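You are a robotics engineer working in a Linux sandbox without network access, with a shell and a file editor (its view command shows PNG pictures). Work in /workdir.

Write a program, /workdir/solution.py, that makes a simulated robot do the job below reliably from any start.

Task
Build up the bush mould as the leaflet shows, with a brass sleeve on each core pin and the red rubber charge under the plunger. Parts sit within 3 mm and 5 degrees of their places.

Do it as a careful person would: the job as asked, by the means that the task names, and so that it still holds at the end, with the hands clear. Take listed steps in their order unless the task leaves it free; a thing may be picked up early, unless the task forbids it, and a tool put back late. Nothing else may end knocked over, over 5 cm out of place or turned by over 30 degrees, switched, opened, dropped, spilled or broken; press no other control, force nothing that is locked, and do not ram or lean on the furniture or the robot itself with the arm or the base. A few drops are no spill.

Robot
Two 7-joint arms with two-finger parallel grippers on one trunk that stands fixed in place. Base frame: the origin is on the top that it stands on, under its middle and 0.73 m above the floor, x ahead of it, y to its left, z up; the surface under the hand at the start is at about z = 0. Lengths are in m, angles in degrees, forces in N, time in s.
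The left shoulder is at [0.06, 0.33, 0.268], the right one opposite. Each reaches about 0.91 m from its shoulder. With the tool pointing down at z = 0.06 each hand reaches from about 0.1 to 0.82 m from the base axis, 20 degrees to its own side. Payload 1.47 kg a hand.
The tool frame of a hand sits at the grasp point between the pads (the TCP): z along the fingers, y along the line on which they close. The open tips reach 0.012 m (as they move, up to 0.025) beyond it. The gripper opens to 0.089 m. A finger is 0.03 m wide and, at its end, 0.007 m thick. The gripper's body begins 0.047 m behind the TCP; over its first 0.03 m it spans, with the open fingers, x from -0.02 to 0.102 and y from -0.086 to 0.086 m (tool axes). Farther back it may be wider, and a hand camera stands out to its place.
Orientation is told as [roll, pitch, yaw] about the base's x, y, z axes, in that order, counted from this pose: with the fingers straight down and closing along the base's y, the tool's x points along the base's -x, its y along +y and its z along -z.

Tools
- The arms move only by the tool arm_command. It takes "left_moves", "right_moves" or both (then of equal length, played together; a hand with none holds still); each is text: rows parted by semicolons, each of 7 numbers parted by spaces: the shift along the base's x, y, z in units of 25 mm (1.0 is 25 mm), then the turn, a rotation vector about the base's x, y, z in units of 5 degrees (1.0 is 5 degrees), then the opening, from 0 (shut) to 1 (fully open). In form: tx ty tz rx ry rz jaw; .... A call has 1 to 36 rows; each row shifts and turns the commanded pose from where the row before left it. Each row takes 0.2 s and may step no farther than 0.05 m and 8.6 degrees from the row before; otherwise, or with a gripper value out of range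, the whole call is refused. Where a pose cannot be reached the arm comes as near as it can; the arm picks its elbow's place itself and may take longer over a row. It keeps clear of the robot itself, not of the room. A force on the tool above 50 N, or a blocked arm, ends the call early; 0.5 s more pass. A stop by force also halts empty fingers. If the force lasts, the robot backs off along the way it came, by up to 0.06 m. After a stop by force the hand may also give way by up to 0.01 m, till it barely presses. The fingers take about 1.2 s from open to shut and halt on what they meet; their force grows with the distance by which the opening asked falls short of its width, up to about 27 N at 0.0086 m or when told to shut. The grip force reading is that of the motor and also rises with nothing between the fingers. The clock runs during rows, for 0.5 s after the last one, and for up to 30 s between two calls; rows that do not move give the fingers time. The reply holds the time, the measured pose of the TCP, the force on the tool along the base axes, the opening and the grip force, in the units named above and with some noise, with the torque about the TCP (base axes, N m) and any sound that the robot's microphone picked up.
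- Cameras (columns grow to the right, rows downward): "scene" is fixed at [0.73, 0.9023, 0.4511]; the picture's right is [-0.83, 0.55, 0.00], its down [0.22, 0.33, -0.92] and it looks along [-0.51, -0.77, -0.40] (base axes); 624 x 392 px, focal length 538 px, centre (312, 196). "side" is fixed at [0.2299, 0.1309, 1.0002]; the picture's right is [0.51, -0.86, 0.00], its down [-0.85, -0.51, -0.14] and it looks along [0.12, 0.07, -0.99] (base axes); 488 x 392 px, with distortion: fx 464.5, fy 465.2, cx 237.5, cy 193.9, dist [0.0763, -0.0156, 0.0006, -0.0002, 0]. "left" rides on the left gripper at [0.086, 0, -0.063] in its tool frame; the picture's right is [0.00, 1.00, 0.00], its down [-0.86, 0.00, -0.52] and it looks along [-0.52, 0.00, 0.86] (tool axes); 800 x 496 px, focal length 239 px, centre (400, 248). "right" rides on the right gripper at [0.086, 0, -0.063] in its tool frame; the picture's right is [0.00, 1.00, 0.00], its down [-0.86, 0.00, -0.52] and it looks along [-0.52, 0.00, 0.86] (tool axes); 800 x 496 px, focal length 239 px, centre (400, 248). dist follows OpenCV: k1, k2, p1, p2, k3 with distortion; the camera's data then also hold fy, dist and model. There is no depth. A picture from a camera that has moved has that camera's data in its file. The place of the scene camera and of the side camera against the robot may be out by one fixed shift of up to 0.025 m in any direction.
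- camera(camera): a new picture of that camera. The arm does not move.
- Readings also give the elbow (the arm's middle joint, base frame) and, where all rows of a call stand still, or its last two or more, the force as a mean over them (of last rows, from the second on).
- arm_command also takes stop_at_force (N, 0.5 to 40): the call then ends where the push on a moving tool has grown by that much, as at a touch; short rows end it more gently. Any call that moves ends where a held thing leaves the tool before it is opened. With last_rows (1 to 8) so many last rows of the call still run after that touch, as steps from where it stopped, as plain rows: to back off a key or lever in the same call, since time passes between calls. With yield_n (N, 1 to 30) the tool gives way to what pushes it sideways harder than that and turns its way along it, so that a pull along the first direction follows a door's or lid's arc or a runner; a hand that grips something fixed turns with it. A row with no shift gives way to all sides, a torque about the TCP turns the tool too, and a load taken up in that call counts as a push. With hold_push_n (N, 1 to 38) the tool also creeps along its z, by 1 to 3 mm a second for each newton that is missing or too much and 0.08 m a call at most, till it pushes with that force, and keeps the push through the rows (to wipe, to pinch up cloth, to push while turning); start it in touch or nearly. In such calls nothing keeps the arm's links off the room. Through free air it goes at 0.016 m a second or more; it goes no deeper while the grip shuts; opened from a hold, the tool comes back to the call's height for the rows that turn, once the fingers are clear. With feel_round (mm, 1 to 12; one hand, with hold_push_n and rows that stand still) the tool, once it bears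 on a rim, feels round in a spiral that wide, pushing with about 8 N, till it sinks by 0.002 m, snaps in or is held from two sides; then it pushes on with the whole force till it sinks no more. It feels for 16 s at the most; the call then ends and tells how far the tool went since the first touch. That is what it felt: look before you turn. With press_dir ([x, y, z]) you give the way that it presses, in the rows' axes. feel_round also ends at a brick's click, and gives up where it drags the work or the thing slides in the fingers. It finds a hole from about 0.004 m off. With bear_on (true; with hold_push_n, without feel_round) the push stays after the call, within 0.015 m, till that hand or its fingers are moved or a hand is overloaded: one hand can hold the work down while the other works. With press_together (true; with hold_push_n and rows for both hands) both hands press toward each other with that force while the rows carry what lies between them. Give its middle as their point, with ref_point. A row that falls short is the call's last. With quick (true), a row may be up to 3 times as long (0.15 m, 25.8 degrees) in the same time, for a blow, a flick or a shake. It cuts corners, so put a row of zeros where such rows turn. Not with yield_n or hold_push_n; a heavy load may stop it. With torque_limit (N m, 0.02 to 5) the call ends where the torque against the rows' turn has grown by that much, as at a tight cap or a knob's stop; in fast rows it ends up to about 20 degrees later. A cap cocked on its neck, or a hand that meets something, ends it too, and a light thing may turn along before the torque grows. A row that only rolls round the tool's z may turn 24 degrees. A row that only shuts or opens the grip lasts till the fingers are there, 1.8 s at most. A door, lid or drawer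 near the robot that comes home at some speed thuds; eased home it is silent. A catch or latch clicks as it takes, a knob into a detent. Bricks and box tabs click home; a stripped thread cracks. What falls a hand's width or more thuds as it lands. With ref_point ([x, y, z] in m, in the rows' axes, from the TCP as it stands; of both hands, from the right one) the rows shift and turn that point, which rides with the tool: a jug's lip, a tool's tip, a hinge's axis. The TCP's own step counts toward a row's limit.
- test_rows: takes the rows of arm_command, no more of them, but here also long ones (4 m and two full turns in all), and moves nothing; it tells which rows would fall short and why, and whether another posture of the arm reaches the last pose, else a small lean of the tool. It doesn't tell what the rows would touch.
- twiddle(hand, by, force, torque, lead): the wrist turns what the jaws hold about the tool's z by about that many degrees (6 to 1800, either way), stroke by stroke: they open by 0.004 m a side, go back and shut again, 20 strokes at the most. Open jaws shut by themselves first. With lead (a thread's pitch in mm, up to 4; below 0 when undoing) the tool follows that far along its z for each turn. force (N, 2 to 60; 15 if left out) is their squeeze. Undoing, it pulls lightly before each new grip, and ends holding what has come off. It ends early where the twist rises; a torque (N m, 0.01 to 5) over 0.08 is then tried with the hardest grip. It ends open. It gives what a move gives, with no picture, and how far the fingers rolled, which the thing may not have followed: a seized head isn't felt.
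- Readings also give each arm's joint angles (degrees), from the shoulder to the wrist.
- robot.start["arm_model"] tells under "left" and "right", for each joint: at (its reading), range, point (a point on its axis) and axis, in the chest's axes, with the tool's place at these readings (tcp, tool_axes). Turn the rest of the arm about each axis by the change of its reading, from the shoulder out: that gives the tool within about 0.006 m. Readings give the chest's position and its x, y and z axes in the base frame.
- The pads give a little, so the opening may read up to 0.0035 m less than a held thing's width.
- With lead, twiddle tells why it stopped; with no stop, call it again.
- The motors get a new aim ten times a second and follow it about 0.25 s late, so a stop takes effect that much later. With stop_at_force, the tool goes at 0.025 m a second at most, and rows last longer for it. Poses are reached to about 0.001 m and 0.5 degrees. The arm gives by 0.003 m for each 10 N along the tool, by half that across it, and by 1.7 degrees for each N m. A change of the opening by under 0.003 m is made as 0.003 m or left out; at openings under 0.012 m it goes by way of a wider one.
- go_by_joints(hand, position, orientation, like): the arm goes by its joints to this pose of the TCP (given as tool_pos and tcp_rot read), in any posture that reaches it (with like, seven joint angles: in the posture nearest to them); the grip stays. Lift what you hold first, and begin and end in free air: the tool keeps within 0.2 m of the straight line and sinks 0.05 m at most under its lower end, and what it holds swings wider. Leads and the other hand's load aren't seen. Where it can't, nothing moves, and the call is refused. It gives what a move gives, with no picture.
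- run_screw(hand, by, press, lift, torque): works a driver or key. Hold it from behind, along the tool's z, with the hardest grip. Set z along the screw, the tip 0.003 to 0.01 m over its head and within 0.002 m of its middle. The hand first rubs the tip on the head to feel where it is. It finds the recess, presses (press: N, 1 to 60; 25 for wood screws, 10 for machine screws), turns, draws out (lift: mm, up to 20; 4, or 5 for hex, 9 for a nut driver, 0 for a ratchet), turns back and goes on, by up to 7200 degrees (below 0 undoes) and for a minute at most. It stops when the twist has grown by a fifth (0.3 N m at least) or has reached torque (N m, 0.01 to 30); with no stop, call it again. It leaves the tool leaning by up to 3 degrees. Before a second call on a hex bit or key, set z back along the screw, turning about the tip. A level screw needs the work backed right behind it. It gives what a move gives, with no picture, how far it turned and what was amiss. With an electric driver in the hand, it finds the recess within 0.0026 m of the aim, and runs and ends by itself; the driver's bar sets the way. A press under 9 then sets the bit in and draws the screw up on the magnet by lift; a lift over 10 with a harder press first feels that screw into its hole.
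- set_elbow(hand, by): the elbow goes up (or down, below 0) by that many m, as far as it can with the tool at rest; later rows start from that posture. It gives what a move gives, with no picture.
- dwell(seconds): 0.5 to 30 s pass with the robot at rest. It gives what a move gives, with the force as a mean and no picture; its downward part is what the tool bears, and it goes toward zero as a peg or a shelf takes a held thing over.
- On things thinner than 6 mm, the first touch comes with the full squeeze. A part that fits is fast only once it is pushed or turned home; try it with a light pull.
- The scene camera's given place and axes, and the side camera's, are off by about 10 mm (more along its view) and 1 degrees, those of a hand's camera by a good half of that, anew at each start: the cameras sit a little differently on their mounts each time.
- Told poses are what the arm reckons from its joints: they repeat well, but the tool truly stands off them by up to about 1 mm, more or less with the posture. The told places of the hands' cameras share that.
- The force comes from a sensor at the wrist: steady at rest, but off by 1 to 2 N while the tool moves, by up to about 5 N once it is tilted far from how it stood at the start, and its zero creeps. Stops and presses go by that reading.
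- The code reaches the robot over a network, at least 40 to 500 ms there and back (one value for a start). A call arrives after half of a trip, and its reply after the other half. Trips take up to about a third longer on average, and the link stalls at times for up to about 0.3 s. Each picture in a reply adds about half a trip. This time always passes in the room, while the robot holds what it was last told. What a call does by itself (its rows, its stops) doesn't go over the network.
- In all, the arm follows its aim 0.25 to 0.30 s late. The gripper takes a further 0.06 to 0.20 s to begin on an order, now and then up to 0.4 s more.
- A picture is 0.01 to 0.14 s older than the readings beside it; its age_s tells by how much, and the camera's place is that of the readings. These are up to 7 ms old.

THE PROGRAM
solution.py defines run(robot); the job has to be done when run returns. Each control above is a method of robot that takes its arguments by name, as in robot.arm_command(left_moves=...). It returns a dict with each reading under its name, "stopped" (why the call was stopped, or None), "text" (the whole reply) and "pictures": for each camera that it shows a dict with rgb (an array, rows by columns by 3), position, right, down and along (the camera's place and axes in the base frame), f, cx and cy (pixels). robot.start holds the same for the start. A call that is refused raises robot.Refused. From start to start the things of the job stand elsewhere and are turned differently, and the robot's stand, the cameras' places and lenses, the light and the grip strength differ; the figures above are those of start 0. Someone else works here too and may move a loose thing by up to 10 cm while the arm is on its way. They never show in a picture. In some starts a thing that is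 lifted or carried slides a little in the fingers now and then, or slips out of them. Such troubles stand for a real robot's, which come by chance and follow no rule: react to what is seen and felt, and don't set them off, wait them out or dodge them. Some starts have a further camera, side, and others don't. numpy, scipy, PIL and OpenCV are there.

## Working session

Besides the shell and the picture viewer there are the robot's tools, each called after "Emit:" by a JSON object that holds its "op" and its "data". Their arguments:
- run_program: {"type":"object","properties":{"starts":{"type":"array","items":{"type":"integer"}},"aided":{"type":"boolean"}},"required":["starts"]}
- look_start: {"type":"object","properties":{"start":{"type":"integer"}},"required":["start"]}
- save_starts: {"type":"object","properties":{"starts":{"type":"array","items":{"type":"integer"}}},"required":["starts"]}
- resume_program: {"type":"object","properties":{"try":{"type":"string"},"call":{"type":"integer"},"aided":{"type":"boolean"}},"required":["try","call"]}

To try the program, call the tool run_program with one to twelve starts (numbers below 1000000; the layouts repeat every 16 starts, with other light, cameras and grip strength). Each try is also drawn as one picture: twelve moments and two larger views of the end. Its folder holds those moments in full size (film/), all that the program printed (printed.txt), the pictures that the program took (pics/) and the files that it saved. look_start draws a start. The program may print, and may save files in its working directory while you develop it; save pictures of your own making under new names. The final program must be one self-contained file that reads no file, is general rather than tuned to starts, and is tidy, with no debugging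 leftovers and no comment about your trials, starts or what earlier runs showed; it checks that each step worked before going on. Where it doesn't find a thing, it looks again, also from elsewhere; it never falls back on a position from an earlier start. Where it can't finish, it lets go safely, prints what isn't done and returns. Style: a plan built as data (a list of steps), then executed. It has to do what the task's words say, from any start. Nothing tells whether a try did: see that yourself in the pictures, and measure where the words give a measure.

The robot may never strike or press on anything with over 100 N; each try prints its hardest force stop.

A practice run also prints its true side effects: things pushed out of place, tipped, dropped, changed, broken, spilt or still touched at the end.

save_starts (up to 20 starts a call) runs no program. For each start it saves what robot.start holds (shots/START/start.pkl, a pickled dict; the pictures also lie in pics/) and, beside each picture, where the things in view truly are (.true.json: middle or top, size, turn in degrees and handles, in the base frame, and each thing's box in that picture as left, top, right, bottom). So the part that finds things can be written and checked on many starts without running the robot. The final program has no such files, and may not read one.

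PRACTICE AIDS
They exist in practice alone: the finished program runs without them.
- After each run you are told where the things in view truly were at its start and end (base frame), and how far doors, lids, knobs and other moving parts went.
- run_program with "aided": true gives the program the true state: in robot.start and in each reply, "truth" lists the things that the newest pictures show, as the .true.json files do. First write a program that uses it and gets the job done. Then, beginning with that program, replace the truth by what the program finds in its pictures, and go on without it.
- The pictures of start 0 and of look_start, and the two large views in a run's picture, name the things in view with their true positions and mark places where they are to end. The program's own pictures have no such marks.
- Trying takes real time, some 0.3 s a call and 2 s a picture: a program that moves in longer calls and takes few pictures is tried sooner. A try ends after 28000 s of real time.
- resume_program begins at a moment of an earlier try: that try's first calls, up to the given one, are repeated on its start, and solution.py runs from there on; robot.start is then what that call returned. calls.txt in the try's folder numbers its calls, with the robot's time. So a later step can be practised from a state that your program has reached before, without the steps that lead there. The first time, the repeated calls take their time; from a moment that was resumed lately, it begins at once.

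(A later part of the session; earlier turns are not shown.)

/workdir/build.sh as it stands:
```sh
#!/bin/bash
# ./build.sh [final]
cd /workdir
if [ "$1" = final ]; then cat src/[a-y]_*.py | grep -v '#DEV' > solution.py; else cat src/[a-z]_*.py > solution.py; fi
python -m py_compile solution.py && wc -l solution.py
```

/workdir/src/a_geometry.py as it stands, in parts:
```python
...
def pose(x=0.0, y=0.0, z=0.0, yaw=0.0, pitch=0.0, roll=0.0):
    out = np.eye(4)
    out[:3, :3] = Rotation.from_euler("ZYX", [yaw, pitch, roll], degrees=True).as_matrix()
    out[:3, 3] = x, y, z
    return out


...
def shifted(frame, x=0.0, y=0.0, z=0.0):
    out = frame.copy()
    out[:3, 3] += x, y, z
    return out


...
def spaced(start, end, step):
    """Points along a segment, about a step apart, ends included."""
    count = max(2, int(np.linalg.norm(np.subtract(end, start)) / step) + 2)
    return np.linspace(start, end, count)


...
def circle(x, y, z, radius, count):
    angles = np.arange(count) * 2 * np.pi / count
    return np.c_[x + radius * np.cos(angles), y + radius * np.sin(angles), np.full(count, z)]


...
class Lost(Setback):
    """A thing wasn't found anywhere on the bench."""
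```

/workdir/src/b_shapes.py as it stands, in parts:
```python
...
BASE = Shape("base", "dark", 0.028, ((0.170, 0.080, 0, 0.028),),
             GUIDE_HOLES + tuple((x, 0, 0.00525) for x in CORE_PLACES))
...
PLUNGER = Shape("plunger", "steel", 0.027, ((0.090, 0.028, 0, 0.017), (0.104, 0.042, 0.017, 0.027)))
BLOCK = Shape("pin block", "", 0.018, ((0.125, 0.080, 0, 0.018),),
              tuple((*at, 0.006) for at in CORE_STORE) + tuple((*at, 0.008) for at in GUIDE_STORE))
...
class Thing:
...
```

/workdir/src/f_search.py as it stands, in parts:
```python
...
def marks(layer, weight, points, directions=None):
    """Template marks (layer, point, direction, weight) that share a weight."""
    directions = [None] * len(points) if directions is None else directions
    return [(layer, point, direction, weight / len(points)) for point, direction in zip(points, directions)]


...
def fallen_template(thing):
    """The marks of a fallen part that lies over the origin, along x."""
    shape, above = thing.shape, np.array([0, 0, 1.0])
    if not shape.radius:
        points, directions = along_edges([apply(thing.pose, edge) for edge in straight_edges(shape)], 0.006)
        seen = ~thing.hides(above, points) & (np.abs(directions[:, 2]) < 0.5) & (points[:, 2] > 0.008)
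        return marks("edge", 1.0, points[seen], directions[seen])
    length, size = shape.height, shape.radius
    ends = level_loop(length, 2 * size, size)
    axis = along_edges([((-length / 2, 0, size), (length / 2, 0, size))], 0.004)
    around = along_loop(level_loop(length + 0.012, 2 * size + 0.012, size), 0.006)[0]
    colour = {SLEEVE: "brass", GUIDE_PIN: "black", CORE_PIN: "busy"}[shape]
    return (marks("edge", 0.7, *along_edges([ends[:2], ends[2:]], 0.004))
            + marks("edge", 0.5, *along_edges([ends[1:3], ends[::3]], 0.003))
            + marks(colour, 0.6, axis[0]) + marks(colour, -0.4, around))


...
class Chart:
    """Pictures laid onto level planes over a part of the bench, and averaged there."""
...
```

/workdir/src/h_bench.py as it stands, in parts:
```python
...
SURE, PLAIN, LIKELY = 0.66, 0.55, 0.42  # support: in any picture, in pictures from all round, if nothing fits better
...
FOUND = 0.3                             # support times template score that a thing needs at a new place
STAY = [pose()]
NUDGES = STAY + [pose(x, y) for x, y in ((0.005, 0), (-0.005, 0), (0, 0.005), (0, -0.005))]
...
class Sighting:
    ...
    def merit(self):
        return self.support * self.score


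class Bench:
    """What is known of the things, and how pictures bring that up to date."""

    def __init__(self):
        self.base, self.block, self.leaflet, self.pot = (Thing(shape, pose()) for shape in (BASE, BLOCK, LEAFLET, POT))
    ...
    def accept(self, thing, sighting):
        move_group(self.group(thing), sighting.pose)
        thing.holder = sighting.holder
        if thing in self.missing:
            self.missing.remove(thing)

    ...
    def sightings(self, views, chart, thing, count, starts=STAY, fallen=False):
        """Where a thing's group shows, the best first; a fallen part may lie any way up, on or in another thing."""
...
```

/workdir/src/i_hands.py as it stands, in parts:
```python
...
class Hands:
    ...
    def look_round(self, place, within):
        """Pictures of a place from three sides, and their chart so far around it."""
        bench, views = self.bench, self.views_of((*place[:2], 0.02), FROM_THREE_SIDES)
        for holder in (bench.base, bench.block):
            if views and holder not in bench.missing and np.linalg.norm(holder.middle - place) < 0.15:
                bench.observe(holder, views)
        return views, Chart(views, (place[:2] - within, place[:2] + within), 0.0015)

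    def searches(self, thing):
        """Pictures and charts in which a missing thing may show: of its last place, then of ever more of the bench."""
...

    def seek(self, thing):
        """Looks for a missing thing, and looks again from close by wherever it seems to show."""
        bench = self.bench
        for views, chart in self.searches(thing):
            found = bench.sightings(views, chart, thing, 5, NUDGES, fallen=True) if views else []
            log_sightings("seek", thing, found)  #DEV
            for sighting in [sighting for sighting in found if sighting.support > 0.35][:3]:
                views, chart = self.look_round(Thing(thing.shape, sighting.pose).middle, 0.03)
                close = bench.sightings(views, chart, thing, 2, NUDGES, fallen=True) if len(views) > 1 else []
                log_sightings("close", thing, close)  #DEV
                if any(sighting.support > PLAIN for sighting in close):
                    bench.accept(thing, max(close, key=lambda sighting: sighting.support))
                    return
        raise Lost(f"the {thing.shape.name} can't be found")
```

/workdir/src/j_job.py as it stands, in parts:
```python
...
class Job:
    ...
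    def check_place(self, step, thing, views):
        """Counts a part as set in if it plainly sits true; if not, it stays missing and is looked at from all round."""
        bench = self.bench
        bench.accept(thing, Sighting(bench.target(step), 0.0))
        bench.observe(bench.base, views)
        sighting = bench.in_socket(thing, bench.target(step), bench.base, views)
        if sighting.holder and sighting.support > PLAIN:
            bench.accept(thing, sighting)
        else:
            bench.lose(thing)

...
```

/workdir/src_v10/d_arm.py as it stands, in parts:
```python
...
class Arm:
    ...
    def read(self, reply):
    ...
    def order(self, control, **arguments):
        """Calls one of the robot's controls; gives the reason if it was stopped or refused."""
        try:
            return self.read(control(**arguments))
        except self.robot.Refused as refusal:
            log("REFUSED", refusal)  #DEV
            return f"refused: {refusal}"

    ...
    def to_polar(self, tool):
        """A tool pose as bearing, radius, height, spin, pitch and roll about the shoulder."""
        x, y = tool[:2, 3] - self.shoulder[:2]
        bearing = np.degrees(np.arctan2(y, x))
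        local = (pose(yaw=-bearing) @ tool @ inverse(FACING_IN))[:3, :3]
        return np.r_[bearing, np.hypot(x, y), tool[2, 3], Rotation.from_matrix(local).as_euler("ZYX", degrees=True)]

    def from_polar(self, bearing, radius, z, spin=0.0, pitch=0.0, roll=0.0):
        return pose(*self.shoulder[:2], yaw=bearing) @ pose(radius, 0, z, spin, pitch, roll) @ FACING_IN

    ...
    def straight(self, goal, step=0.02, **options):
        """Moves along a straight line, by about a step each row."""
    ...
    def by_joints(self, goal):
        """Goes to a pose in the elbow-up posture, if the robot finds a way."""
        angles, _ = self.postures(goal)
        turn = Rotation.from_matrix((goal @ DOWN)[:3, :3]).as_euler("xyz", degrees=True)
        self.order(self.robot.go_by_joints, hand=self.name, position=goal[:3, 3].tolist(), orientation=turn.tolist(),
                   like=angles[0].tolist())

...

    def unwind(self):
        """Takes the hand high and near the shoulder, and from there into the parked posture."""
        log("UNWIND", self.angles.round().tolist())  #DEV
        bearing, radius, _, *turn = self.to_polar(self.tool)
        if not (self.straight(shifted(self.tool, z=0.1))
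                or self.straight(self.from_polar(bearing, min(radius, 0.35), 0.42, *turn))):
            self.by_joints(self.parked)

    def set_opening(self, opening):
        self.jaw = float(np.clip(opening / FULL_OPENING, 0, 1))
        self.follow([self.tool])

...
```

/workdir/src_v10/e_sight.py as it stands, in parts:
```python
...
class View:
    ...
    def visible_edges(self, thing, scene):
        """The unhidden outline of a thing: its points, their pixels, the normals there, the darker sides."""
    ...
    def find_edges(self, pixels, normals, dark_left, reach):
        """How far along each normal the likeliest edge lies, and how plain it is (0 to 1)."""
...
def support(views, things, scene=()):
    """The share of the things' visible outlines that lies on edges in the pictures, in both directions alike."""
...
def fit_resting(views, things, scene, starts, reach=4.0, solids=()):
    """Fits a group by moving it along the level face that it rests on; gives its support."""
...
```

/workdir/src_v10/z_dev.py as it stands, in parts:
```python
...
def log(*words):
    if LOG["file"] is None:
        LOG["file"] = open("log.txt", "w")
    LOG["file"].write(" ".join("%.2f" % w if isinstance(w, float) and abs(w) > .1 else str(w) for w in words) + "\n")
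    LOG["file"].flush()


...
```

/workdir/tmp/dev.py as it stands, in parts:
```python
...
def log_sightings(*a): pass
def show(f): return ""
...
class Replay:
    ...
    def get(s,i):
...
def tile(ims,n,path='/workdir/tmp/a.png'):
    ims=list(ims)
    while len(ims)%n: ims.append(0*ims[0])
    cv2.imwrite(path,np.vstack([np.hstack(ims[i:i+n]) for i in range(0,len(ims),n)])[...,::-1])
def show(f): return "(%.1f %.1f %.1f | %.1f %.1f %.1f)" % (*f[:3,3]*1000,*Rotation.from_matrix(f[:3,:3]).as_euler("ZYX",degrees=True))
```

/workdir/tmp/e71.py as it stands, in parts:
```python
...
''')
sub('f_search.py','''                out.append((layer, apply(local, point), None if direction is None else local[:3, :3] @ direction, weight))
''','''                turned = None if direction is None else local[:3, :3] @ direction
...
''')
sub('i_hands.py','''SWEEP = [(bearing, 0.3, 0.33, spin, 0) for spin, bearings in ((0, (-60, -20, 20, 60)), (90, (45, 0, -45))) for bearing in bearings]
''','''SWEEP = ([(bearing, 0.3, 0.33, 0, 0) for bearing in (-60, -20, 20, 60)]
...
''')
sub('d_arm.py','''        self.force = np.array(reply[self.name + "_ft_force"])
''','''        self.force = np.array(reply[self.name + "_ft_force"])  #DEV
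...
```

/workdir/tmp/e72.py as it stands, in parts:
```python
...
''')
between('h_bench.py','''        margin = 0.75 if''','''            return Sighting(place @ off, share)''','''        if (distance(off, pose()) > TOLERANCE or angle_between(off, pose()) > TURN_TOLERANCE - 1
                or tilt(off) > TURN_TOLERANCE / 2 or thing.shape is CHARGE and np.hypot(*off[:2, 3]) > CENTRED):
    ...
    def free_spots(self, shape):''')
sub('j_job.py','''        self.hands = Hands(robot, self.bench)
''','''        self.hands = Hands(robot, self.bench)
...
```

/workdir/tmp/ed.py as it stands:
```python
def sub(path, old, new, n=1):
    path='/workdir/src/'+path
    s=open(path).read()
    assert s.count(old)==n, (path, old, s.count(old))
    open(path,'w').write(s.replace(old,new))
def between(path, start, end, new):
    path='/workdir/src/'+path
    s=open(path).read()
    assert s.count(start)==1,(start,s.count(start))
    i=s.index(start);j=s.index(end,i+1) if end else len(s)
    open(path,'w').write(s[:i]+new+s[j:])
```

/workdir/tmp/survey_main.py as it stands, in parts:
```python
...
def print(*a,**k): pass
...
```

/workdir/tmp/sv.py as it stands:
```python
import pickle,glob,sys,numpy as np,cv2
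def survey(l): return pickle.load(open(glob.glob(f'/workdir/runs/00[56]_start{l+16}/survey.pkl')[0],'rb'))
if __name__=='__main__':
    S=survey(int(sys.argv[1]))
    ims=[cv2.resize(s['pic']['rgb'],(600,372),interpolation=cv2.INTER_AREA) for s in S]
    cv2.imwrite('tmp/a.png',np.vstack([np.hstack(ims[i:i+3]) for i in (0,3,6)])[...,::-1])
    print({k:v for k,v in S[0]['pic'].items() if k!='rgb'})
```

```bash
cd /workdir; ls runs | tail -3; cut -c1-190 runs/045*/log.txt | grep -v "^    view" | grep -v "^elbow" | sed -n 8,95p
```

```text
043_start2015
044_start2001
045_start2010
    54.6 l (322.4 251.2 162.8 | 110.3 0.1 0.0) F[0.5, 0.1, 0.1] T[-0.01, 0.06, 0.0] w52.9 g0 j[-8, 160, -48] 
    58.4 l (310.5 226.1 158.3 | -159.9 -0.2 -0.2) F[0.4, 0.1, 0.3] T[-0.01, 0.06, 0.0] w52.9 g0 j[14, 160, 34] 
    61.9 l (329.2 213.0 162.5 | -89.9 0.0 0.0) F[0.2, -0.2, 0.1] T[0.03, 0.02, 0.0] w52.9 g0 j[30, 156, 97] 
calibrate left (89.2 2.5 -70.9 | -0.2 -31.7 -0.0) (329.5 232.8 -0.0 | -135.1 0.1 0.1) [0.8, 0.79, 0.87, 0.88, 0.83]
grip left 0.0014361743030789458 (-20.0 0.0 26.4 | 0.0 -30.0 0.0) 0.042 0.056 0.0
    64.0 l (329.0 213.0 162.4 | -90.0 0.0 0.0) F[0.0, -0.2, -0.2] T[0.03, 0.0, 0.0] w52.9 g0 j[24, 156, 100] 
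    67.8 l (509.8 424.6 127.8 | -149.8 -29.9 0.1) F[-0.5, -0.1, 0.1] T[0.04, -0.06, 0.01] w55.9 g0 j[-2, 96, 12] 
   doubt plunger 0.64 (487.3 409.7 0.0 | 30.0 0.0 0.0)
   search plunger [487, 410, 14]u 0.64*0.63 [556, 350, 14]u 0.09*0.55 [553, 339, 14]u 0.09*0.52
    72.5 l (510.9 423.1 67.9 | -150.3 -30.0 0.0) F[0.0, -0.5, 0.3] T[0.09, -0.01, -0.03] w55.9 g0 j[-1, 98, 10] 
   doubt plunger 0.55 (487.1 409.3 -0.0 | 29.9 0.0 0.0)
   search plunger [486, 409, 14]u 0.56*0.58 [557, 350, 13]u 0.11*0.47 [561, 365, 14]u 0.09*0.53
    75.5 l (511.7 422.8 68.1 | -149.8 -30.0 0.1) F[-0.2, -0.6, 0.7] T[0.11, -0.05, -0.03] w55.9 g0 j[-1, 98, 11] 
    77.2 l (510.8 423.4 68.1 | -150.3 -30.0 0.0) F[-0.3, -0.4, 0.3] T[0.08, -0.04, -0.01] w55.9 g0 j[-1, 98, 10] 
    78.9 l (512.0 423.1 67.4 | -149.8 -30.0 0.1) F[-0.5, -0.4, 0.4] T[0.08, -0.08, 0.0] w55.9 g0 j[-1, 98, 11] 
    82.1 l (510.5 423.3 40.8 | -150.3 -30.0 0.1) F[-0.4, -0.6, 0.8] T[0.13, -0.08, -0.02] w55.9 g0 j[-1, 99, 10] 
at pick (-0.9 -0.5 -0.1 | 0.2 -0.0 0.0)
   doubt plunger 0.54 (486.7 409.2 -0.0 | 30.7 0.0 0.0)
   search plunger [487, 409, 13]u 0.54*0.42 [506, 420, 13]u 0.35*0.39 [461, 394, 13]u 0.29*0.34
    84.9 l (510.6 423.2 40.8 | -150.2 -30.1 -0.3) F[-0.5, -0.5, 0.8] T[0.2, -0.18, -0.02] w42.1 g22 j[-1, 98, 10] 
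    87.9 l (511.4 423.5 138.5 | -150.2 -30.0 -0.4) F[-0.3, -0.6, -2.4] T[0.13, -0.07, -0.04] w42.1 g22 j[-2, 94, 12] 
hold (0.58, '(-0.0 0.1 -0.1 | 0.0 -0.3 -0.0)') (0.59, '(0.0 0.0 -0.1 | -0.0 -0.4 0.0)') (0.58, '(0.3 0.0 -0.2 | -0.0 -0.5 0.0)')
    95.6 l (415.5 522.8 168.0 | -40.2 79.0 -0.0) F[0.3, -1.0, -1.6] T[-0.16, -0.15, -0.08] w42.1 g22 j[-1, 100, 150] 
hold (0.55, '(0.1 -0.3 -0.1 | -0.1 -0.1 0.0)') (0.56, '(-0.0 -0.2 -0.4 | -0.1 -0.2 -0.0)') (0.58, '(-1.0 -0.0 -1.6 | -0.1 -0.3 -0.1)')
    97.4 l (416.2 523.8 169.2 | -39.7 79.3 0.0) F[0.4, -0.9, -1.6] T[-0.16, -0.15, -0.06] w42.1 g21 j[-1, 100, 150] 
    102.3 l (416.3 523.8 78.4 | -40.3 78.7 -0.1) F[0.4, -0.6, -1.7] T[-0.16, -0.13, -0.03] w42.1 g22 j[0, 98, 156] 
    105.2 l (416.4 524.2 70.5 | -40.3 79.3 -0.6) F[0.5, -0.7, 1.1] T[-0.15, -0.05, -0.03] w42.1 g22 j[-1, 96, 156] stopped in row 11 (left hand): the force on the tool changed by as much as 
put down (379.6 554.4 57.8 | 140.5 70.7 -179.7)
    106.9 l (416.4 524.2 70.4 | -40.3 79.3 -0.6) F[0.2, -0.7, 0.9] T[-0.12, -0.1, -0.05] w51.5 g0 j[-1, 96, 156] 
    109.2 l (416.2 524.1 117.4 | -40.0 79.1 -0.2) F[0.2, -0.6, 1.1] T[-0.14, -0.11, -0.05] w51.5 g0 j[-1, 99, 153] 
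    115.5 l (406.1 484.5 179.8 | -146.5 0.0 0.2) F[0.1, -0.2, -0.3] T[0.04, 0.01, 0.0] w51.5 g0 j[-34, 140, 19] 
    116.8 l (406.0 484.5 179.8 | -146.5 0.0 0.2) F[0.2, -0.2, -0.3] T[0.04, 0.01, 0.0] w51.5 g0 j[-34, 140, 19] 
    120.6 l (427.8 596.7 160.1 | 123.2 0.0 -0.1) F[0.2, -0.1, -0.2] T[0.02, 0.02, 0.0] w51.5 g0 j[-51, 127, -95] 
    122.0 l (427.8 596.7 160.1 | 123.2 0.0 -0.1) F[0.2, -0.1, 0.0] T[0.01, 0.02, 0.0] w51.5 g0 j[-51, 127, -95] 
    128.2 l (350.9 496.3 160.5 | -56.9 0.1 -0.3) F[0.2, 0.2, -0.2] T[-0.01, 0.02, -0.01] w51.5 g0 j[-23, 149, 102] 
in socket plunger (-0.0 0.1 0.0 | -0.1 -0.0 -0.0) 0.03 (-0.0 0.0 3.5 | -0.0 4.5 -0.0) 0.03
seek plunger [421, 520, 14]l 0.50*0.54 [425, 517, 13]u 0.39*0.58 [415, 526, 14]u 0.36*0.53
    160.7 l (431.8 457.4 180.2 | -152.3 -0.1 0.2) F[0.1, -0.4, -0.3] T[0.05, 0.0, 0.0] w51.5 g0 j[-34, 137, 16] 
    162.1 l (431.7 457.4 180.1 | -152.3 -0.1 0.2) F[0.0, -0.3, -0.1] T[0.05, 0.0, 0.0] w51.5 g0 j[-34, 137, 16] 
    165.8 l (464.8 565.8 160.7 | 117.7 0.0 0.0) F[0.0, -0.3, -0.1] T[0.05, -0.01, 0.0] w51.5 g0 j[-45, 123, -97] 
    167.2 l (464.8 565.8 160.8 | 117.7 0.1 0.0) F[-0.1, -0.2, 0.0] T[0.02, -0.03, 0.0] w51.5 g0 j[-45, 123, -97] 
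    173.4 l (377.0 474.3 160.3 | -62.4 0.1 0.1) F[0.1, -0.2, -0.2] T[0.02, 0.01, -0.01] w51.5 g0 j[-24, 147, 102] 
in socket plunger (0.0 -0.0 0.0 | -0.0 0.0 0.0) 0.01 (0.0 0.0 3.5 | -0.0 -4.5 0.0) 0.01
close plunger [421, 521, 14]l 0.55*0.51 [416, 525, 14]u 0.35*0.58 [436, 518, 13]u 0.17*0.52
    185.0 l (435.2 454.7 179.6 | -152.7 0.0 -0.2) F[0.0, -0.1, 0.0] T[0.02, -0.01, 0.0] w51.5 g0 j[-35, 137, 17] 
    186.3 l (435.2 454.7 179.6 | -152.7 0.0 -0.2) F[0.1, -0.2, 0.0] T[0.03, 0.01, 0.0] w51.5 g0 j[-35, 137, 17] 
    190.1 l (470.1 562.0 160.3 | 117.1 -0.1 0.1) F[0.2, -0.1, 0.1] T[0.02, 0.02, 0.0] w51.5 g0 j[-51, 123, -98] 
    191.5 l (470.0 562.0 160.3 | 117.2 -0.1 0.1) F[0.0, -0.3, 0.1] T[0.04, 0.0, 0.0] w51.5 g0 j[-51, 123, -98] 
    197.7 l (381.1 471.9 160.6 | -63.0 0.1 -0.4) F[0.7, -0.3, -0.2] T[0.05, 0.1, 0.0] w51.5 g0 j[-28, 146, 102] 
in socket plunger (0.0 -0.0 0.0 | -0.0 0.0 0.0) 0.00 (0.0 0.0 3.5 | -0.0 -4.5 0.0) 0.00
close plunger [421, 521, 14]l 0.54*0.52 [426, 527, 14]u 0.35*0.58 [433, 520, 14]u 0.27*0.52
    206.2 l (381.1 471.9 160.6 | -63.0 0.1 -0.4) F[0.8, -0.2, -0.2] T[0.04, 0.13, 0.0] w51.5 g0 j[-28, 146, 102] 
    209.8 l (427.1 463.9 179.8 | -151.4 -0.0 0.1) F[0.1, -0.1, 0.3] T[0.01, 0.02, -0.01] w51.5 g0 j[-42, 137, 19] 
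    211.6 l (426.9 463.8 179.5 | -151.3 0.0 0.1) F[0.3, -0.1, -0.3] T[0.01, 0.05, -0.01] w51.5 g0 j[-9, 138, 10] 
    215.2 l (458.1 572.8 160.1 | 118.8 0.0 0.2) F[-0.2, -0.2, 0.2] T[0.03, -0.03, 0.0] w51.5 g0 j[-19, 124, -94] 
    221.7 l (372.3 478.9 160.6 | -61.2 0.0 0.1) F[0.4, 0.2, 0.0] T[-0.02, 0.05, 0.0] w51.5 g0 j[-4, 148, 94] 
in socket plunger (0.0 -0.0 0.0 | -0.0 0.0 0.0) 0.00 (-0.0 0.0 3.5 | -0.0 -4.5 -0.0) 0.00
close plunger [421, 521, 14]l 0.55*0.52 [416, 525, 14]u 0.35*0.57 [432, 522, 14]u 0.29*0.52
STATE flip (421.2 521.2 27.0 | 139.4 0.0 180.0)
grip left 0.66 (-12.0 0.0 9.8 | 180.0 -42.0 180.0) 0.042 0.058 0.0
    236.1 l (403.9 536.3 127.4 | 139.7 42.0 0.0) F[0.7, 0.3, -0.5] T[-0.1, 0.02, -0.07] w57.5 g0 j[-90, 146, -74] 
   doubt plunger 0.61 (420.8 522.6 27.0 | 139.8 0.0 180.0)
   search plunger [421, 523, 14]l 0.61*0.50 [445, 503, 14]l 0.18*0.27 [397, 510, 14]l 0.18*0.27
    241.0 l (404.7 537.2 68.3 | 139.7 42.0 0.0) F[0.4, -0.1, -0.3] T[-0.05, 0.01, -0.02] w57.5 g0 j[-103, 146, -77] 
   doubt plunger 0.60 (420.5 521.9 27.0 | 140.4 0.0 180.0)
   search plunger [420, 522, 14]l 0.60*0.54 [397, 494, 14]l 0.20*0.30 [441, 506, 13]l 0.16*0.29
    244.1 l (402.4 536.3 68.1 | 140.4 42.0 0.0) F[0.5, 0.0, 0.0] T[-0.05, 0.04, -0.04] w57.5 g0 j[-103, 147, -77] 
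    245.9 l (402.3 536.3 68.1 | 140.4 42.0 0.0) F[0.6, -0.2, -0.1] T[-0.03, 0.04, -0.02] w57.5 g0 j[-103, 147, -77] 
    247.6 l (404.1 536.6 68.7 | 140.4 42.0 0.0) F[0.7, -0.2, -0.6] T[-0.06, 0.01, -0.03] w57.5 g0 j[-103, 147, -77] 
    251.6 l (402.3 536.6 29.5 | 140.4 42.0 0.0) F[0.6, 0.2, -0.1] T[-0.06, 0.04, -0.05] w57.5 g0 j[-112, 146, -79] 
at pick (-0.2 0.3 -0.8 | -0.0 0.0 0.0)
    253.5 l (402.2 536.6 29.4 | 140.4 42.0 0.0) F[0.7, 0.1, -0.1] T[-0.05, 0.11, -0.01] w42.1 g22 j[-112, 146, -79] 
    256.4 l (402.6 536.3 127.2 | 140.5 41.9 0.0) F[0.1, -0.2, -2.7] T[0.0, 0.01, 0.01] w42.1 g22 j[-90, 147, -73] 
hold (0.61, '(0.0 -0.0 0.1 | -0.3 0.0 0.0)') (0.7, '(0.0 0.0 0.3 | -1.1 -0.6 -0.0)') (0.71, '(0.9 -0.3 1.1 | -0.4 1.5 -0.0)')
    258.7 l (401.8 536.7 127.2 | 140.4 41.8 0.1) F[0.5, 0.0, -2.8] T[-0.03, 0.05, -0.03] w42.1 g22 j[-84, 146, -108] 
UNWIND [36.0, -27.0, -84.0, 146.0, 26.0, 38.0, -108.0]
    261.1 l (402.3 536.8 227.9 | 140.5 41.8 0.1) F[0.8, 0.2, -2.5] T[-0.03, 0.11, -0.07] w42.1 g22 j[-61, 141, -94] 
    264.2 l (359.5 510.4 419.2 | 140.6 41.8 0.1) F[0.6, 0.1, -2.6] T[-0.03, 0.07, -0.05] w42.1 g22 j[-40, 124, -73] 
    266.6 l (186.9 602.1 399.7 | -114.9 -0.1 -0.1) F[-0.1, 0.0, -2.4] T[-0.01, -0.01, 0.0] w42.1 g21 j[0, 118, 0] 
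    270.6 l (399.1 512.4 171.8 | -159.9 -52.8 -0.2) F[-1.0, -0.6, -2.1] T[0.09, -0.14, -0.02] w42.1 g21 j[19, 88, 2] 
hold (0.66, '(0.1 0.2 -0.3 | -0.1 0.2 0.4)') (0.69, '(-0.1 0.2 -0.4 | -0.2 0.8 0.4)') (0.74, '(-1.9 0.5 -0.5 | -0.3 -1.4 0.3)')
    272.5 l (399.3 512.9 171.4 | -159.7 -53.4 -0.5) F[-0.9, -0.7, -1.8] T[0.11, -0.15, -0.04] w42.1 g22 j[18, 88, 2] 
    277.2 l (398.9 512.6 81.3 | -159.2 -53.3 -0.5) F[-0.8, -0.5, -2.0] T[0.09, -0.13, -0.01] w42.1 g22 j[17, 91, 3] 
    279.9 l (398.8 512.9 73.8 | -159.1 -53.2 -0.5) F[-0.8, -0.5, -1.7] T[0.1, -0.16, -0.02] w42.1 g22 j[16, 92, 3] stopped in row 10 (left hand): the force on the tool changed by as much as 
put down (394.6 511.2 50.4 | -159.0 85.0 0.6)
    281.7 l (398.9 512.9 73.9 | -159.2 -53.2 -0.5) F[-0.8, -0.5, 0.7] T[0.08, -0.11, -0.01] w51.5 g0 j[16, 92, 3] 
    284.0 l (399.1 512.5 125.1 | -159.1 -53.2 -0.6) F[-0.4, -0.9, 0.3] T[0.1, -0.04, -0.08] w51.5 g0 j[16, 90, 2] 
    287.0 l (392.8 444.7 179.7 | -151.3 0.3 -0.4) F[0.1, 0.0, -0.1] T[0.02, 0.02, 0.0] w51.5 g0 j[19, 145, 3] 
```

View /workdir/runs/045_start2010/film.png

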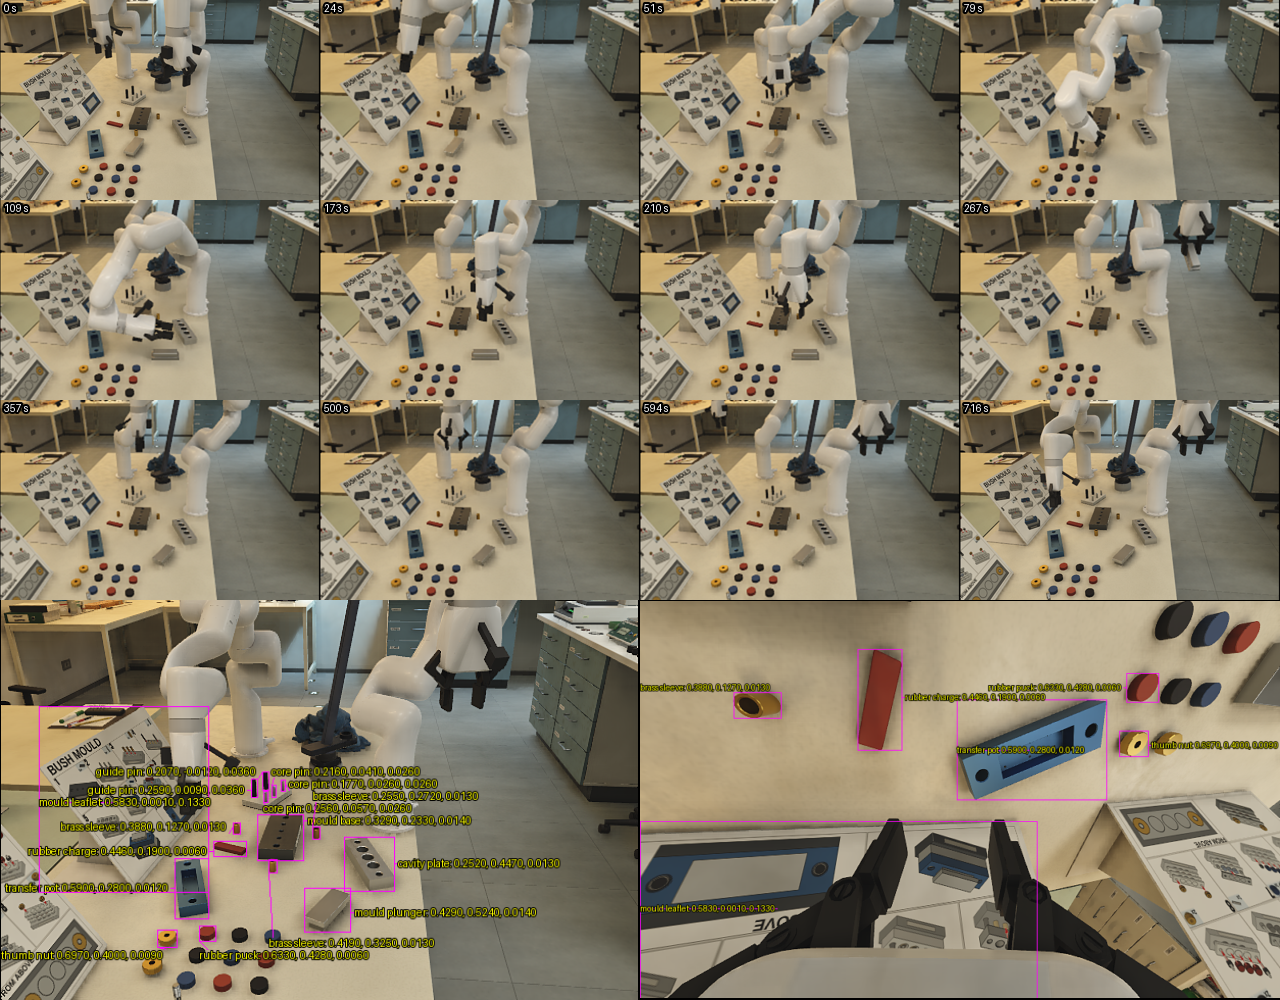

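```bash
cd /workdir; grep -n "^seek\|^close" runs/045*/log.txt | cut -c1-150; grep -n "    view" runs/045*/log.txt | awk -F'[: ]+' '{printf "%s:%s ", $1, $3}'; echo; grep -h "^close" runs/0[1-4]*/log.txt | awk '{n=$2; if ($3 !~ /^\[/) n=n" "$3; print n}' | sort | uniq -c
```

```text
61:seek plunger [421, 520, 14]l 0.50*0.54 [425, 517, 13]u 0.39*0.58 [415, 526, 14]u 0.36*0.53
73:close plunger [421, 521, 14]l 0.55*0.51 [416, 525, 14]u 0.35*0.58 [436, 518, 13]u 0.17*0.52
85:close plunger [421, 521, 14]l 0.54*0.52 [426, 527, 14]u 0.35*0.58 [433, 520, 14]u 0.27*0.52
97:close plunger [421, 521, 14]l 0.55*0.52 [416, 525, 14]u 0.35*0.57 [432, 522, 14]u 0.29*0.52
139:seek plunger [429, 524, 13]u 0.55*0.76 [415, 519, 13]u 0.23*0.62 [581, 331, 42]l 0.34*0.41
149:close plunger [429, 524, 13]u 0.54*0.76 [437, 520, 14]l 0.28*0.35 [452, 533, 14]u 0.14*0.61
169:seek plunger [431, 526, 14]u 0.44*0.65 [440, 530, 14]u 0.31*0.56 [417, 520, 14]u 0.27*0.52
177:close plunger [429, 524, 14]u 0.51*0.75 [434, 519, 14]l 0.27*0.35 [444, 529, 14]u 0.15*0.62
195:seek plunger [430, 524, 13]u 0.43*0.71 [414, 518, 13]u 0.31*0.56 [443, 529, 14]u 0.26*0.59
207:close plunger [429, 524, 14]u 0.53*0.75 [434, 519, 14]l 0.28*0.35 [445, 530, 14]u 0.14*0.61
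215:close plunger [596, 267, 38]l 0.31*0.42 [579, 260, 42]l 0.30*0.39 [596, 286, 42]l 0.25*0.38
251:seek plunger [563, 231, 42]l 0.43*0.44 [571, 251, 42]l 0.46*0.39 [562, 257, 38]l 0.43*0.40
260:close plunger [571, 254, 42]l 0.41*0.38 [583, 248, 38]l 0.37*0.34 [326, 234, 84]uS 0.17*0.60
269:close plunger [325, 234, 86]u 0.23*0.60 [574, 261, 42]l 0.34*0.39 [581, 245, 38]l 0.37*0.35
278:close plunger [571, 258, 42]l 0.33*0.38 [573, 252, 38]l 0.35*0.36 [328, 235, 89]u 0.20*0.60
6:0 8:1 12:2 14:3 16:4 22:5 26:6 34:7 39:8 42:9 51:10 55:11 59:12 63:13 67:14 71:15 75:16 79:17 83:18 89:19 93:20 95:21 101:22 105:23 115:24 124:25 133:26 135:27 137:28 143:29 145:30 147:31 151:32 153:33 155:34 157:35 159:36 161:37 163:38 165:39 167:40 171:41 173:42 175:43 179:44 181:45 183:46 185:47 189:48 191:49 193:50 199:51 201:52 205:53 209:54 211:55 213:56 218:57 222:58 224:59 226:60 230:61 235:62 237:63 239:64 241:65 243:66 247:67 249:68 253:69 255:70 258:71 262:72 264:73 267:74 271:75 273:76 276:77 
      1 base
     28 brass sleeve
      6 cavity plate
      8 core pin
     16 guide pin
    144 plunger
      6 rubber charge
     21 transfer pot
```

```bash
cd /workdir; python - <<'E'
exec(open('/workdir/tmp/dev.py').read())
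R=Replay('045_start2010')
print(len(R.files),len(R.meta))
# pictures of the resumed part only
R.files=R.files[-len(R.meta):]
ims=[]
for idx,p in (((29,30,31),pose(.429,.524,0,20)),((13,14,15),pose(.4212,.5212,.027,139.4,0,180))):
    V=[R.get(i)[0] for i in idx]
    t=Thing(PLUNGER,p); print(fit_resting(V,[t],[],STAY),show(t.pose),[round(support([v],[t]),2) for v in V])
    for v in V:
        k=4;im=cv2.resize(v.rgb,None,fx=k,fy=k,interpolation=cv2.INTER_CUBIC);raw=im.copy()
        P,q,n,dk=v.visible_edges(t,[]);miss,plain=v.find_edges(q,n,dk,1.0);w=plain*np.exp(-.5*miss**2)
        for a,b in zip(q,w): cv2.circle(im,tuple(((a+.5)*k*16-8).astype(int)),24,(int(255*(1-b)),int(255*b),0),-1,cv2.LINE_AA,4)
        c=(q.mean(0)*k).astype(int);ims.append(im[max(c[1]-260,0):max(c[1]-260,0)+520,c[0]-280:c[0]+280])
tile(ims,3)
E
```

```text
78 78
0.5385547128334074 (428.9 524.5 0.0 | 19.7 0.0 0.0) [0.53, 0.59, 0.45]
0.5469657311043835 (421.2 521.3 27.0 | 139.5 0.0 180.0) [0.49, 0.47, 0.64]
```

View /workdir/tmp/a.png

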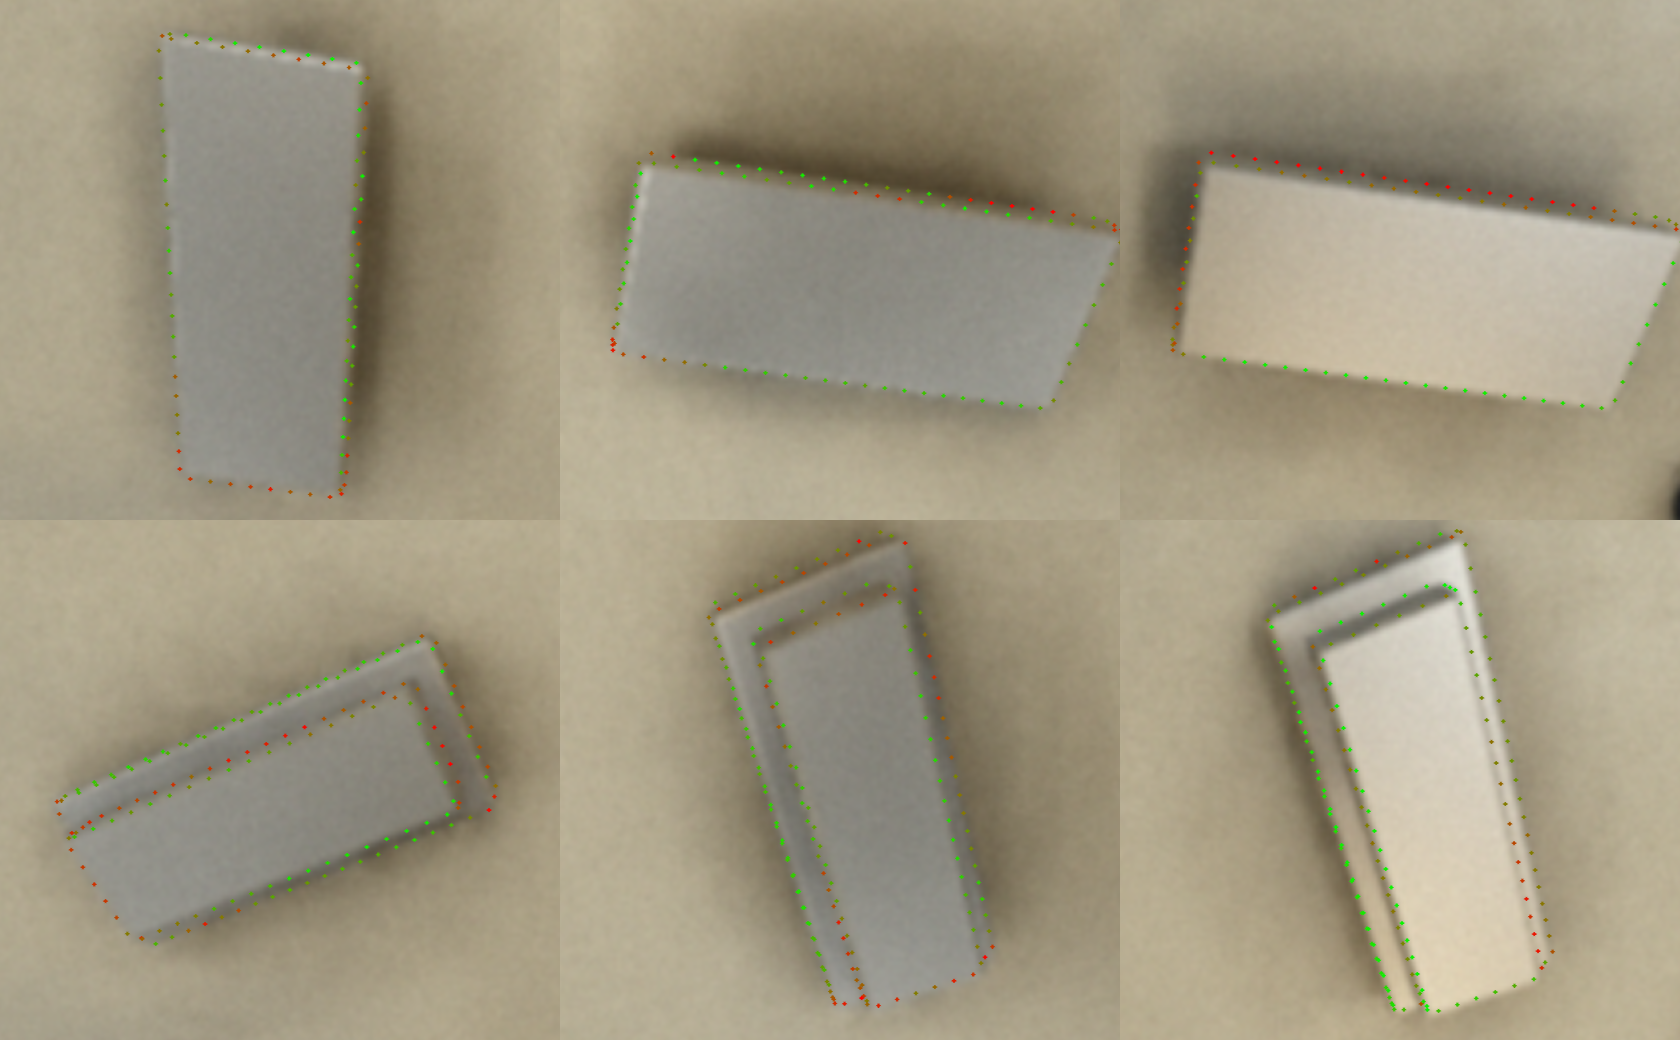

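```bash
cd /workdir; python - <<'E'
import re,glob,collections
rows=collections.defaultdict(set)
for f in sorted(glob.glob('runs/0*/log.txt')):
    run=f.split('/')[1]
    if int(run[:3])<15: continue
    for l in open(f):
        if l.startswith('close'):
            name=l[6:].split(' [')[0].strip()
            S=re.findall(r'\[([-\d, ]+)\](\w+) ([\d.]+)\*([\d.]+)',l)
            if not S: continue
            top=max(float(s[2]) for s in S)
            for p,k,s,sc in S:
                s,sc=float(s),float(sc)
                if 0.40<s<=0.55 and s*sc>0.255: rows[run,name].add((p,k,s,sc,round(s*sc,2),'best' if s==top else 'top %.2f'%top))
for k,v in rows.items():
    print(k)
    for r in sorted(v,key=lambda r:-r[4])[:6]: print('    ',r)
E
echo; grep -h "^close" runs/0[1-4]*/log.txt | python -c "
import sys,re,collections
d=collections.defaultdict(list)
for l in sys.stdin:
    S=re.findall(r'\](\w+) ([\d.]+)\*([\d.]+)',l)
    if S:
        k,s,sc=max(S,key=lambda s:float(s[1]))
        if float(s)>.55: d[l[6:].split(' [')[0],k].append((float(s),float(sc)))
for k,v in d.items(): print(k,len(v),sorted(v)[:5])"
```

```text
('024_start55', 'rubber charge')
     ('506, -26, 84', 'u', 0.54, 0.73, 0.39, 'top 0.78')
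('033_start55', 'rubber charge')
     ('507, -29, 84', 'u', 0.51, 0.73, 0.37, 'top 0.74')
('042_start2015', 'plunger')
     ('543, 151, 85', 'uS', 0.43, 0.6, 0.26, 'best')
     ('543, 151, 84', 'uS', 0.43, 0.6, 0.26, 'best')
('045_start2010', 'plunger')
     ('429, 524, 13', 'u', 0.54, 0.76, 0.41, 'best')
     ('429, 524, 14', 'u', 0.53, 0.75, 0.4, 'best')
     ('429, 524, 14', 'u', 0.51, 0.75, 0.38, 'best')
     ('421, 521, 14', 'l', 0.55, 0.52, 0.29, 'best')
     ('421, 521, 14', 'l', 0.54, 0.52, 0.28, 'best')
     ('421, 521, 14', 'l', 0.55, 0.51, 0.28, 'best')

('core pin', 'l') 3 [(0.63, 0.4), (0.69, 0.52), (0.7, 0.42)]
('brass sleeve', 'l') 15 [(0.66, 0.6), (0.74, 0.65), (0.78, 0.63), (0.79, 0.77), (0.8, 0.66)]
('core pin', 'uS') 3 [(0.72, 0.6), (0.73, 0.6), (0.78, 0.6)]
('guide pin', 'l') 4 [(0.59, 0.44), (0.61, 0.44), (0.78, 0.67), (0.79, 0.66)]
('plunger', 'u') 8 [(0.58, 0.75), (0.61, 0.74), (0.62, 0.77), (0.64, 0.76), (0.66, 0.72)]
('core pin', 'u') 2 [(0.66, 0.52), (0.75, 0.41)]
('guide pin', 'u') 1 [(0.74, 0.58)]
('rubber charge', 'uS') 4 [(0.67, 0.6), (0.71, 0.6), (0.74, 0.6), (0.76, 0.6)]
('brass sleeve', 'uS') 1 [(0.79, 0.6)]
('transfer pot', 'u') 18 [(0.84, 0.88), (0.85, 0.87), (0.85, 0.87), (0.85, 0.88), (0.85, 0.88)]
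('brass sleeve', 'u') 3 [(0.82, 0.82), (0.85, 0.8), (0.86, 0.78)]
('cavity plate', 'u') 6 [(0.68, 0.81), (0.7, 0.81), (0.75, 0.76), (0.76, 0.74), (0.77, 0.82)]
('base', 'u') 1 [(0.85, 0.56)]
('rubber charge', 'u') 2 [(0.78, 0.6), (0.93, 0.83)]
('guide pin', 'uS') 1 [(0.68, 0.6)]
```

```bash
cd /workdir; grep -h "^close" runs/0[1-4]*/log.txt | python -c "
import sys,re,collections
d=collections.defaultdict(list)
for l in sys.stdin:
    S=re.findall(r'\[([-\d, ]+)\](\w+) ([\d.]+)\*([\d.]+)',l)
    if S:
        p,k,s,sc=max(S,key=lambda s:float(s[2]))
        if .36<float(s)<=.55 and not int(p.split(',')[1])<-160: d[l[6:].split(' [')[0],k].append((float(s),float(sc),p))
for k,v in d.items(): print(k,len(v),sorted(set(v))[::-1][:7])"
python - <<'E'
import sys; sys.path.insert(0,'tmp')
from ed import *
sub('h_bench.py','''        return self.support * self.score
''','''        return self.support * self.score

    @property
    def convinces(self):
        """Whether it leaves no doubt, when it comes from pictures from all round."""
        return self.support > PLAIN or self.support > LIKELY and self.merit > FOUND
''')
between('i_hands.py','    def seek(self, thing):',None,'''    def seek(self, thing):
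        """Looks for a missing thing, and again from close by wherever it seems to show; a fair sight comes last."""
        bench, fair = self.bench, []
        for views, chart in self.searches(thing):
            found = bench.sightings(views, chart, thing, 5, NUDGES, fallen=True) if views else []
            log_sightings("seek", thing, found)  #DEV
            for sighting in [sighting for sighting in found if sighting.support > 0.35][:3]:
                views, chart = self.look_round(Thing(thing.shape, sighting.pose).middle, 0.03)
                close = bench.sightings(views, chart, thing, 2, NUDGES, fallen=True) if len(views) > 1 else []
                log_sightings("close", thing, close)  #DEV
                if any(sighting.convinces for sighting in close):
                    return bench.accept(thing, max(close, key=lambda sighting: sighting.support))
                fair += [sighting for sighting in close if sighting.support > (LIKELY + PLAIN) / 2]
        if not fair:
            raise Lost(f"the {thing.shape.name} can't be found")
        bench.accept(thing, max(fair, key=lambda sighting: sighting.support))


''')
sub('j_job.py','if sighting.holder and sighting.support > PLAIN:','if sighting.holder and sighting.convinces:')
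sub('d_arm.py','''        """Goes to a pose in the elbow-up posture, if the robot finds a way."""''','''        """Goes to a pose in the elbow-up posture; gives the reason if the robot finds no way."""''')
sub('d_arm.py','''        self.order(self.robot.go_by_joints, hand=self.name, position=goal[:3, 3].tolist(), orientation=turn.tolist(),
                   like=angles[0].tolist())''','''        return self.order(self.robot.go_by_joints, hand=self.name, position=goal[:3, 3].tolist(),
                          orientation=turn.tolist(), like=angles[0].tolist())''')
between('d_arm.py','    def unwind(self):','    def set_opening','''    def unwind(self):
        """Takes the hand high and near the shoulder, and there, or else parked, into the elbow-up posture."""
        log("UNWIND", self.angles.round().tolist())  #DEV
        bearing, radius, _, *turn = self.to_polar(self.tool)
        high = bearing, np.clip(radius, 0.25, 0.35), 0.42
        if not (self.straight(shifted(self.tool, z=0.1)) or self.straight(self.from_polar(*high, *turn))):
            if self.by_joints(self.from_polar(*high)):
                self.by_joints(self.parked)

''')
sub('f_search.py','''        return marks("edge", 1.0, points[seen], directions[seen])
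''','''        middle = spaced((-0.3 * shape.length, 0, thing.top), (0.3 * shape.length, 0, thing.top), 0.012)
        return marks("edge", 1.0, points[seen], directions[seen]) + marks(shape.colour, 0.4, middle)
''')
E
cat > tmp/t1.py <<'E'
exec(open('/workdir/tmp/dev.py').read())
def trial(run,idx,at,resumed=True):
    R=Replay(run);R.files=R.files[-len(R.meta):]
    V=[R.get(i)[0] for i in idx]; sc=R.get(idx[0])[1]
    b=Bench(); free=list(b.things)
    for t in sc:
        o=next(x for x in free if x.shape is t.shape); free.remove(o); o.pose=t.pose; o.holder={BASE:b.base,BLOCK:b.block}[t.holder.shape] if t.holder else None
    b.missing=free; pl=next(t for t in free if t.shape is PLUNGER)
    ch=Chart(V,(np.array(at)-.03,np.array(at)+.03),0.0015)
    print(run,idx,*['\n    %s %.2f*%.2f=%.2f %s'%(show(f.pose),f.support,f.score,f.merit,f.convinces) for f in b.sightings(V,ch,pl,2,NUDGES,fallen=True)[:3]])
trial('045_start2010',(13,14,15),(.421,.521));trial('045_start2010',(29,30,31),(.429,.524));trial('045_start2010',(69,70,71),(.563,.231));trial('045_start2010',(72,73,74),(.571,.251))
trial('042_start2015',(67,68,69),(.744,.013));trial('042_start2015',(120,121),(.764,-.19))
E
python tmp/t1.py
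```

```text
('brass sleeve', 'l') 3 [(0.47, 0.22, '919, -58, 8'), (0.46, 0.3, '912, -54, 8'), (0.43, 0.31, '919, -57, 8')]
('guide pin', 'u') 2 [(0.41, 0.6, '360, 129, 33'), (0.4, 0.6, '361, 129, 33')]
('guide pin', 'l') 6 [(0.54, 0.31, '689, 187, 7'), (0.47, 0.24, '557, 88, 7'), (0.42, 0.35, '375, 109, 25'), (0.42, 0.32, '514, 48, 7'), (0.41, 0.36, '374, 109, 25'), (0.39, 0.3, '514, 48, 7')]
('transfer pot', 'u') 3 [(0.4, 0.72, '772, -66, 12'), (0.37, 0.71, '772, -66, 12'), (0.37, 0.7, '772, -66, 12')]
('plunger', 'uS') 13 [(0.43, 0.6, '543, 151, 85'), (0.43, 0.6, '543, 151, 84'), (0.42, 0.6, '543, 151, 84'), (0.42, 0.6, '543, 150, 84'), (0.42, 0.6, '542, 151, 84'), (0.41, 0.6, '543, 151, 84'), (0.41, 0.6, '542, 151, 84')]
('plunger', 'l') 10 [(0.55, 0.52, '421, 521, 14'), (0.55, 0.51, '421, 521, 14'), (0.54, 0.52, '421, 521, 14'), (0.43, 0.31, '745, 15, 18'), (0.42, 0.3, '746, 15, 18'), (0.41, 0.38, '571, 254, 42'), (0.41, 0.33, '746, 15, 18')]
('plunger', 'u') 20 [(0.54, 0.76, '429, 524, 13'), (0.53, 0.75, '429, 524, 14'), (0.51, 0.75, '429, 524, 14'), (0.45, 0.56, '739, 18, 13'), (0.43, 0.56, '740, 18, 14'), (0.41, 0.6, '743, 22, 14'), (0.41, 0.6, '743, 22, 13')]
045_start2010 (13, 14, 15) 
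    (421.2 521.3 27.0 | 139.6 0.0 180.0) 0.55*0.65=0.36 True 
    (416.3 525.2 0.0 | 139.7 0.0 0.0) 0.35*0.58=0.21 False 
    (413.5 512.3 12.9 | 139.3 0.0 67.6) 0.34*0.46=0.16 False
045_start2010 (29, 30, 31) 
    (428.9 524.5 0.0 | 19.7 0.0 0.0) 0.54*0.76=0.41 True 
    (434.1 519.4 27.0 | 19.7 0.0 180.0) 0.28*0.53=0.15 False 
    (426.8 516.9 27.0 | -160.4 0.0 -180.0) 0.29*0.47=0.13 False
045_start2010 (69, 70, 71) 
    (557.9 259.3 36.9 | 67.1 0.0 67.6) 0.34*0.40=0.14 False 
    (326.5 234.1 71.0 | -134.7 0.0 0.0) 0.17*0.60=0.10 False 
    (545.3 256.5 12.9 | -112.9 0.0 67.6) 0.21*0.50=0.10 False
045_start2010 (72, 73, 74) 
    (325.4 233.7 72.2 | -135.0 0.4 0.2) 0.23*0.60=0.14 False 
    (552.0 248.8 36.9 | 65.6 0.0 67.6) 0.30*0.41=0.12 False 
    (575.0 264.0 36.9 | -113.0 0.0 67.6) 0.26*0.41=0.11 False
042_start2015 (67, 68, 69) 
    (743.6 12.5 27.0 | 136.8 0.0 180.0) 0.62*0.71=0.44 True 
    (542.7 150.3 71.0 | 22.1 0.0 0.0) 0.42*0.60=0.25 False 
    (746.9 18.7 0.0 | 136.6 0.0 0.0) 0.37*0.60=0.22 False
042_start2015 (120, 121) 
    (754.6 -159.2 27.0 | 169.4 0.0 180.0) 0.24*0.45=0.11 False 
    (793.8 -163.5 0.0 | 168.5 0.0 0.0) 0.20*0.49=0.10 False
```

```bash
cd /workdir; python tmp/harness.py 10 0 tmp/hook_flip.py
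```

```text
2115 solution.py
```

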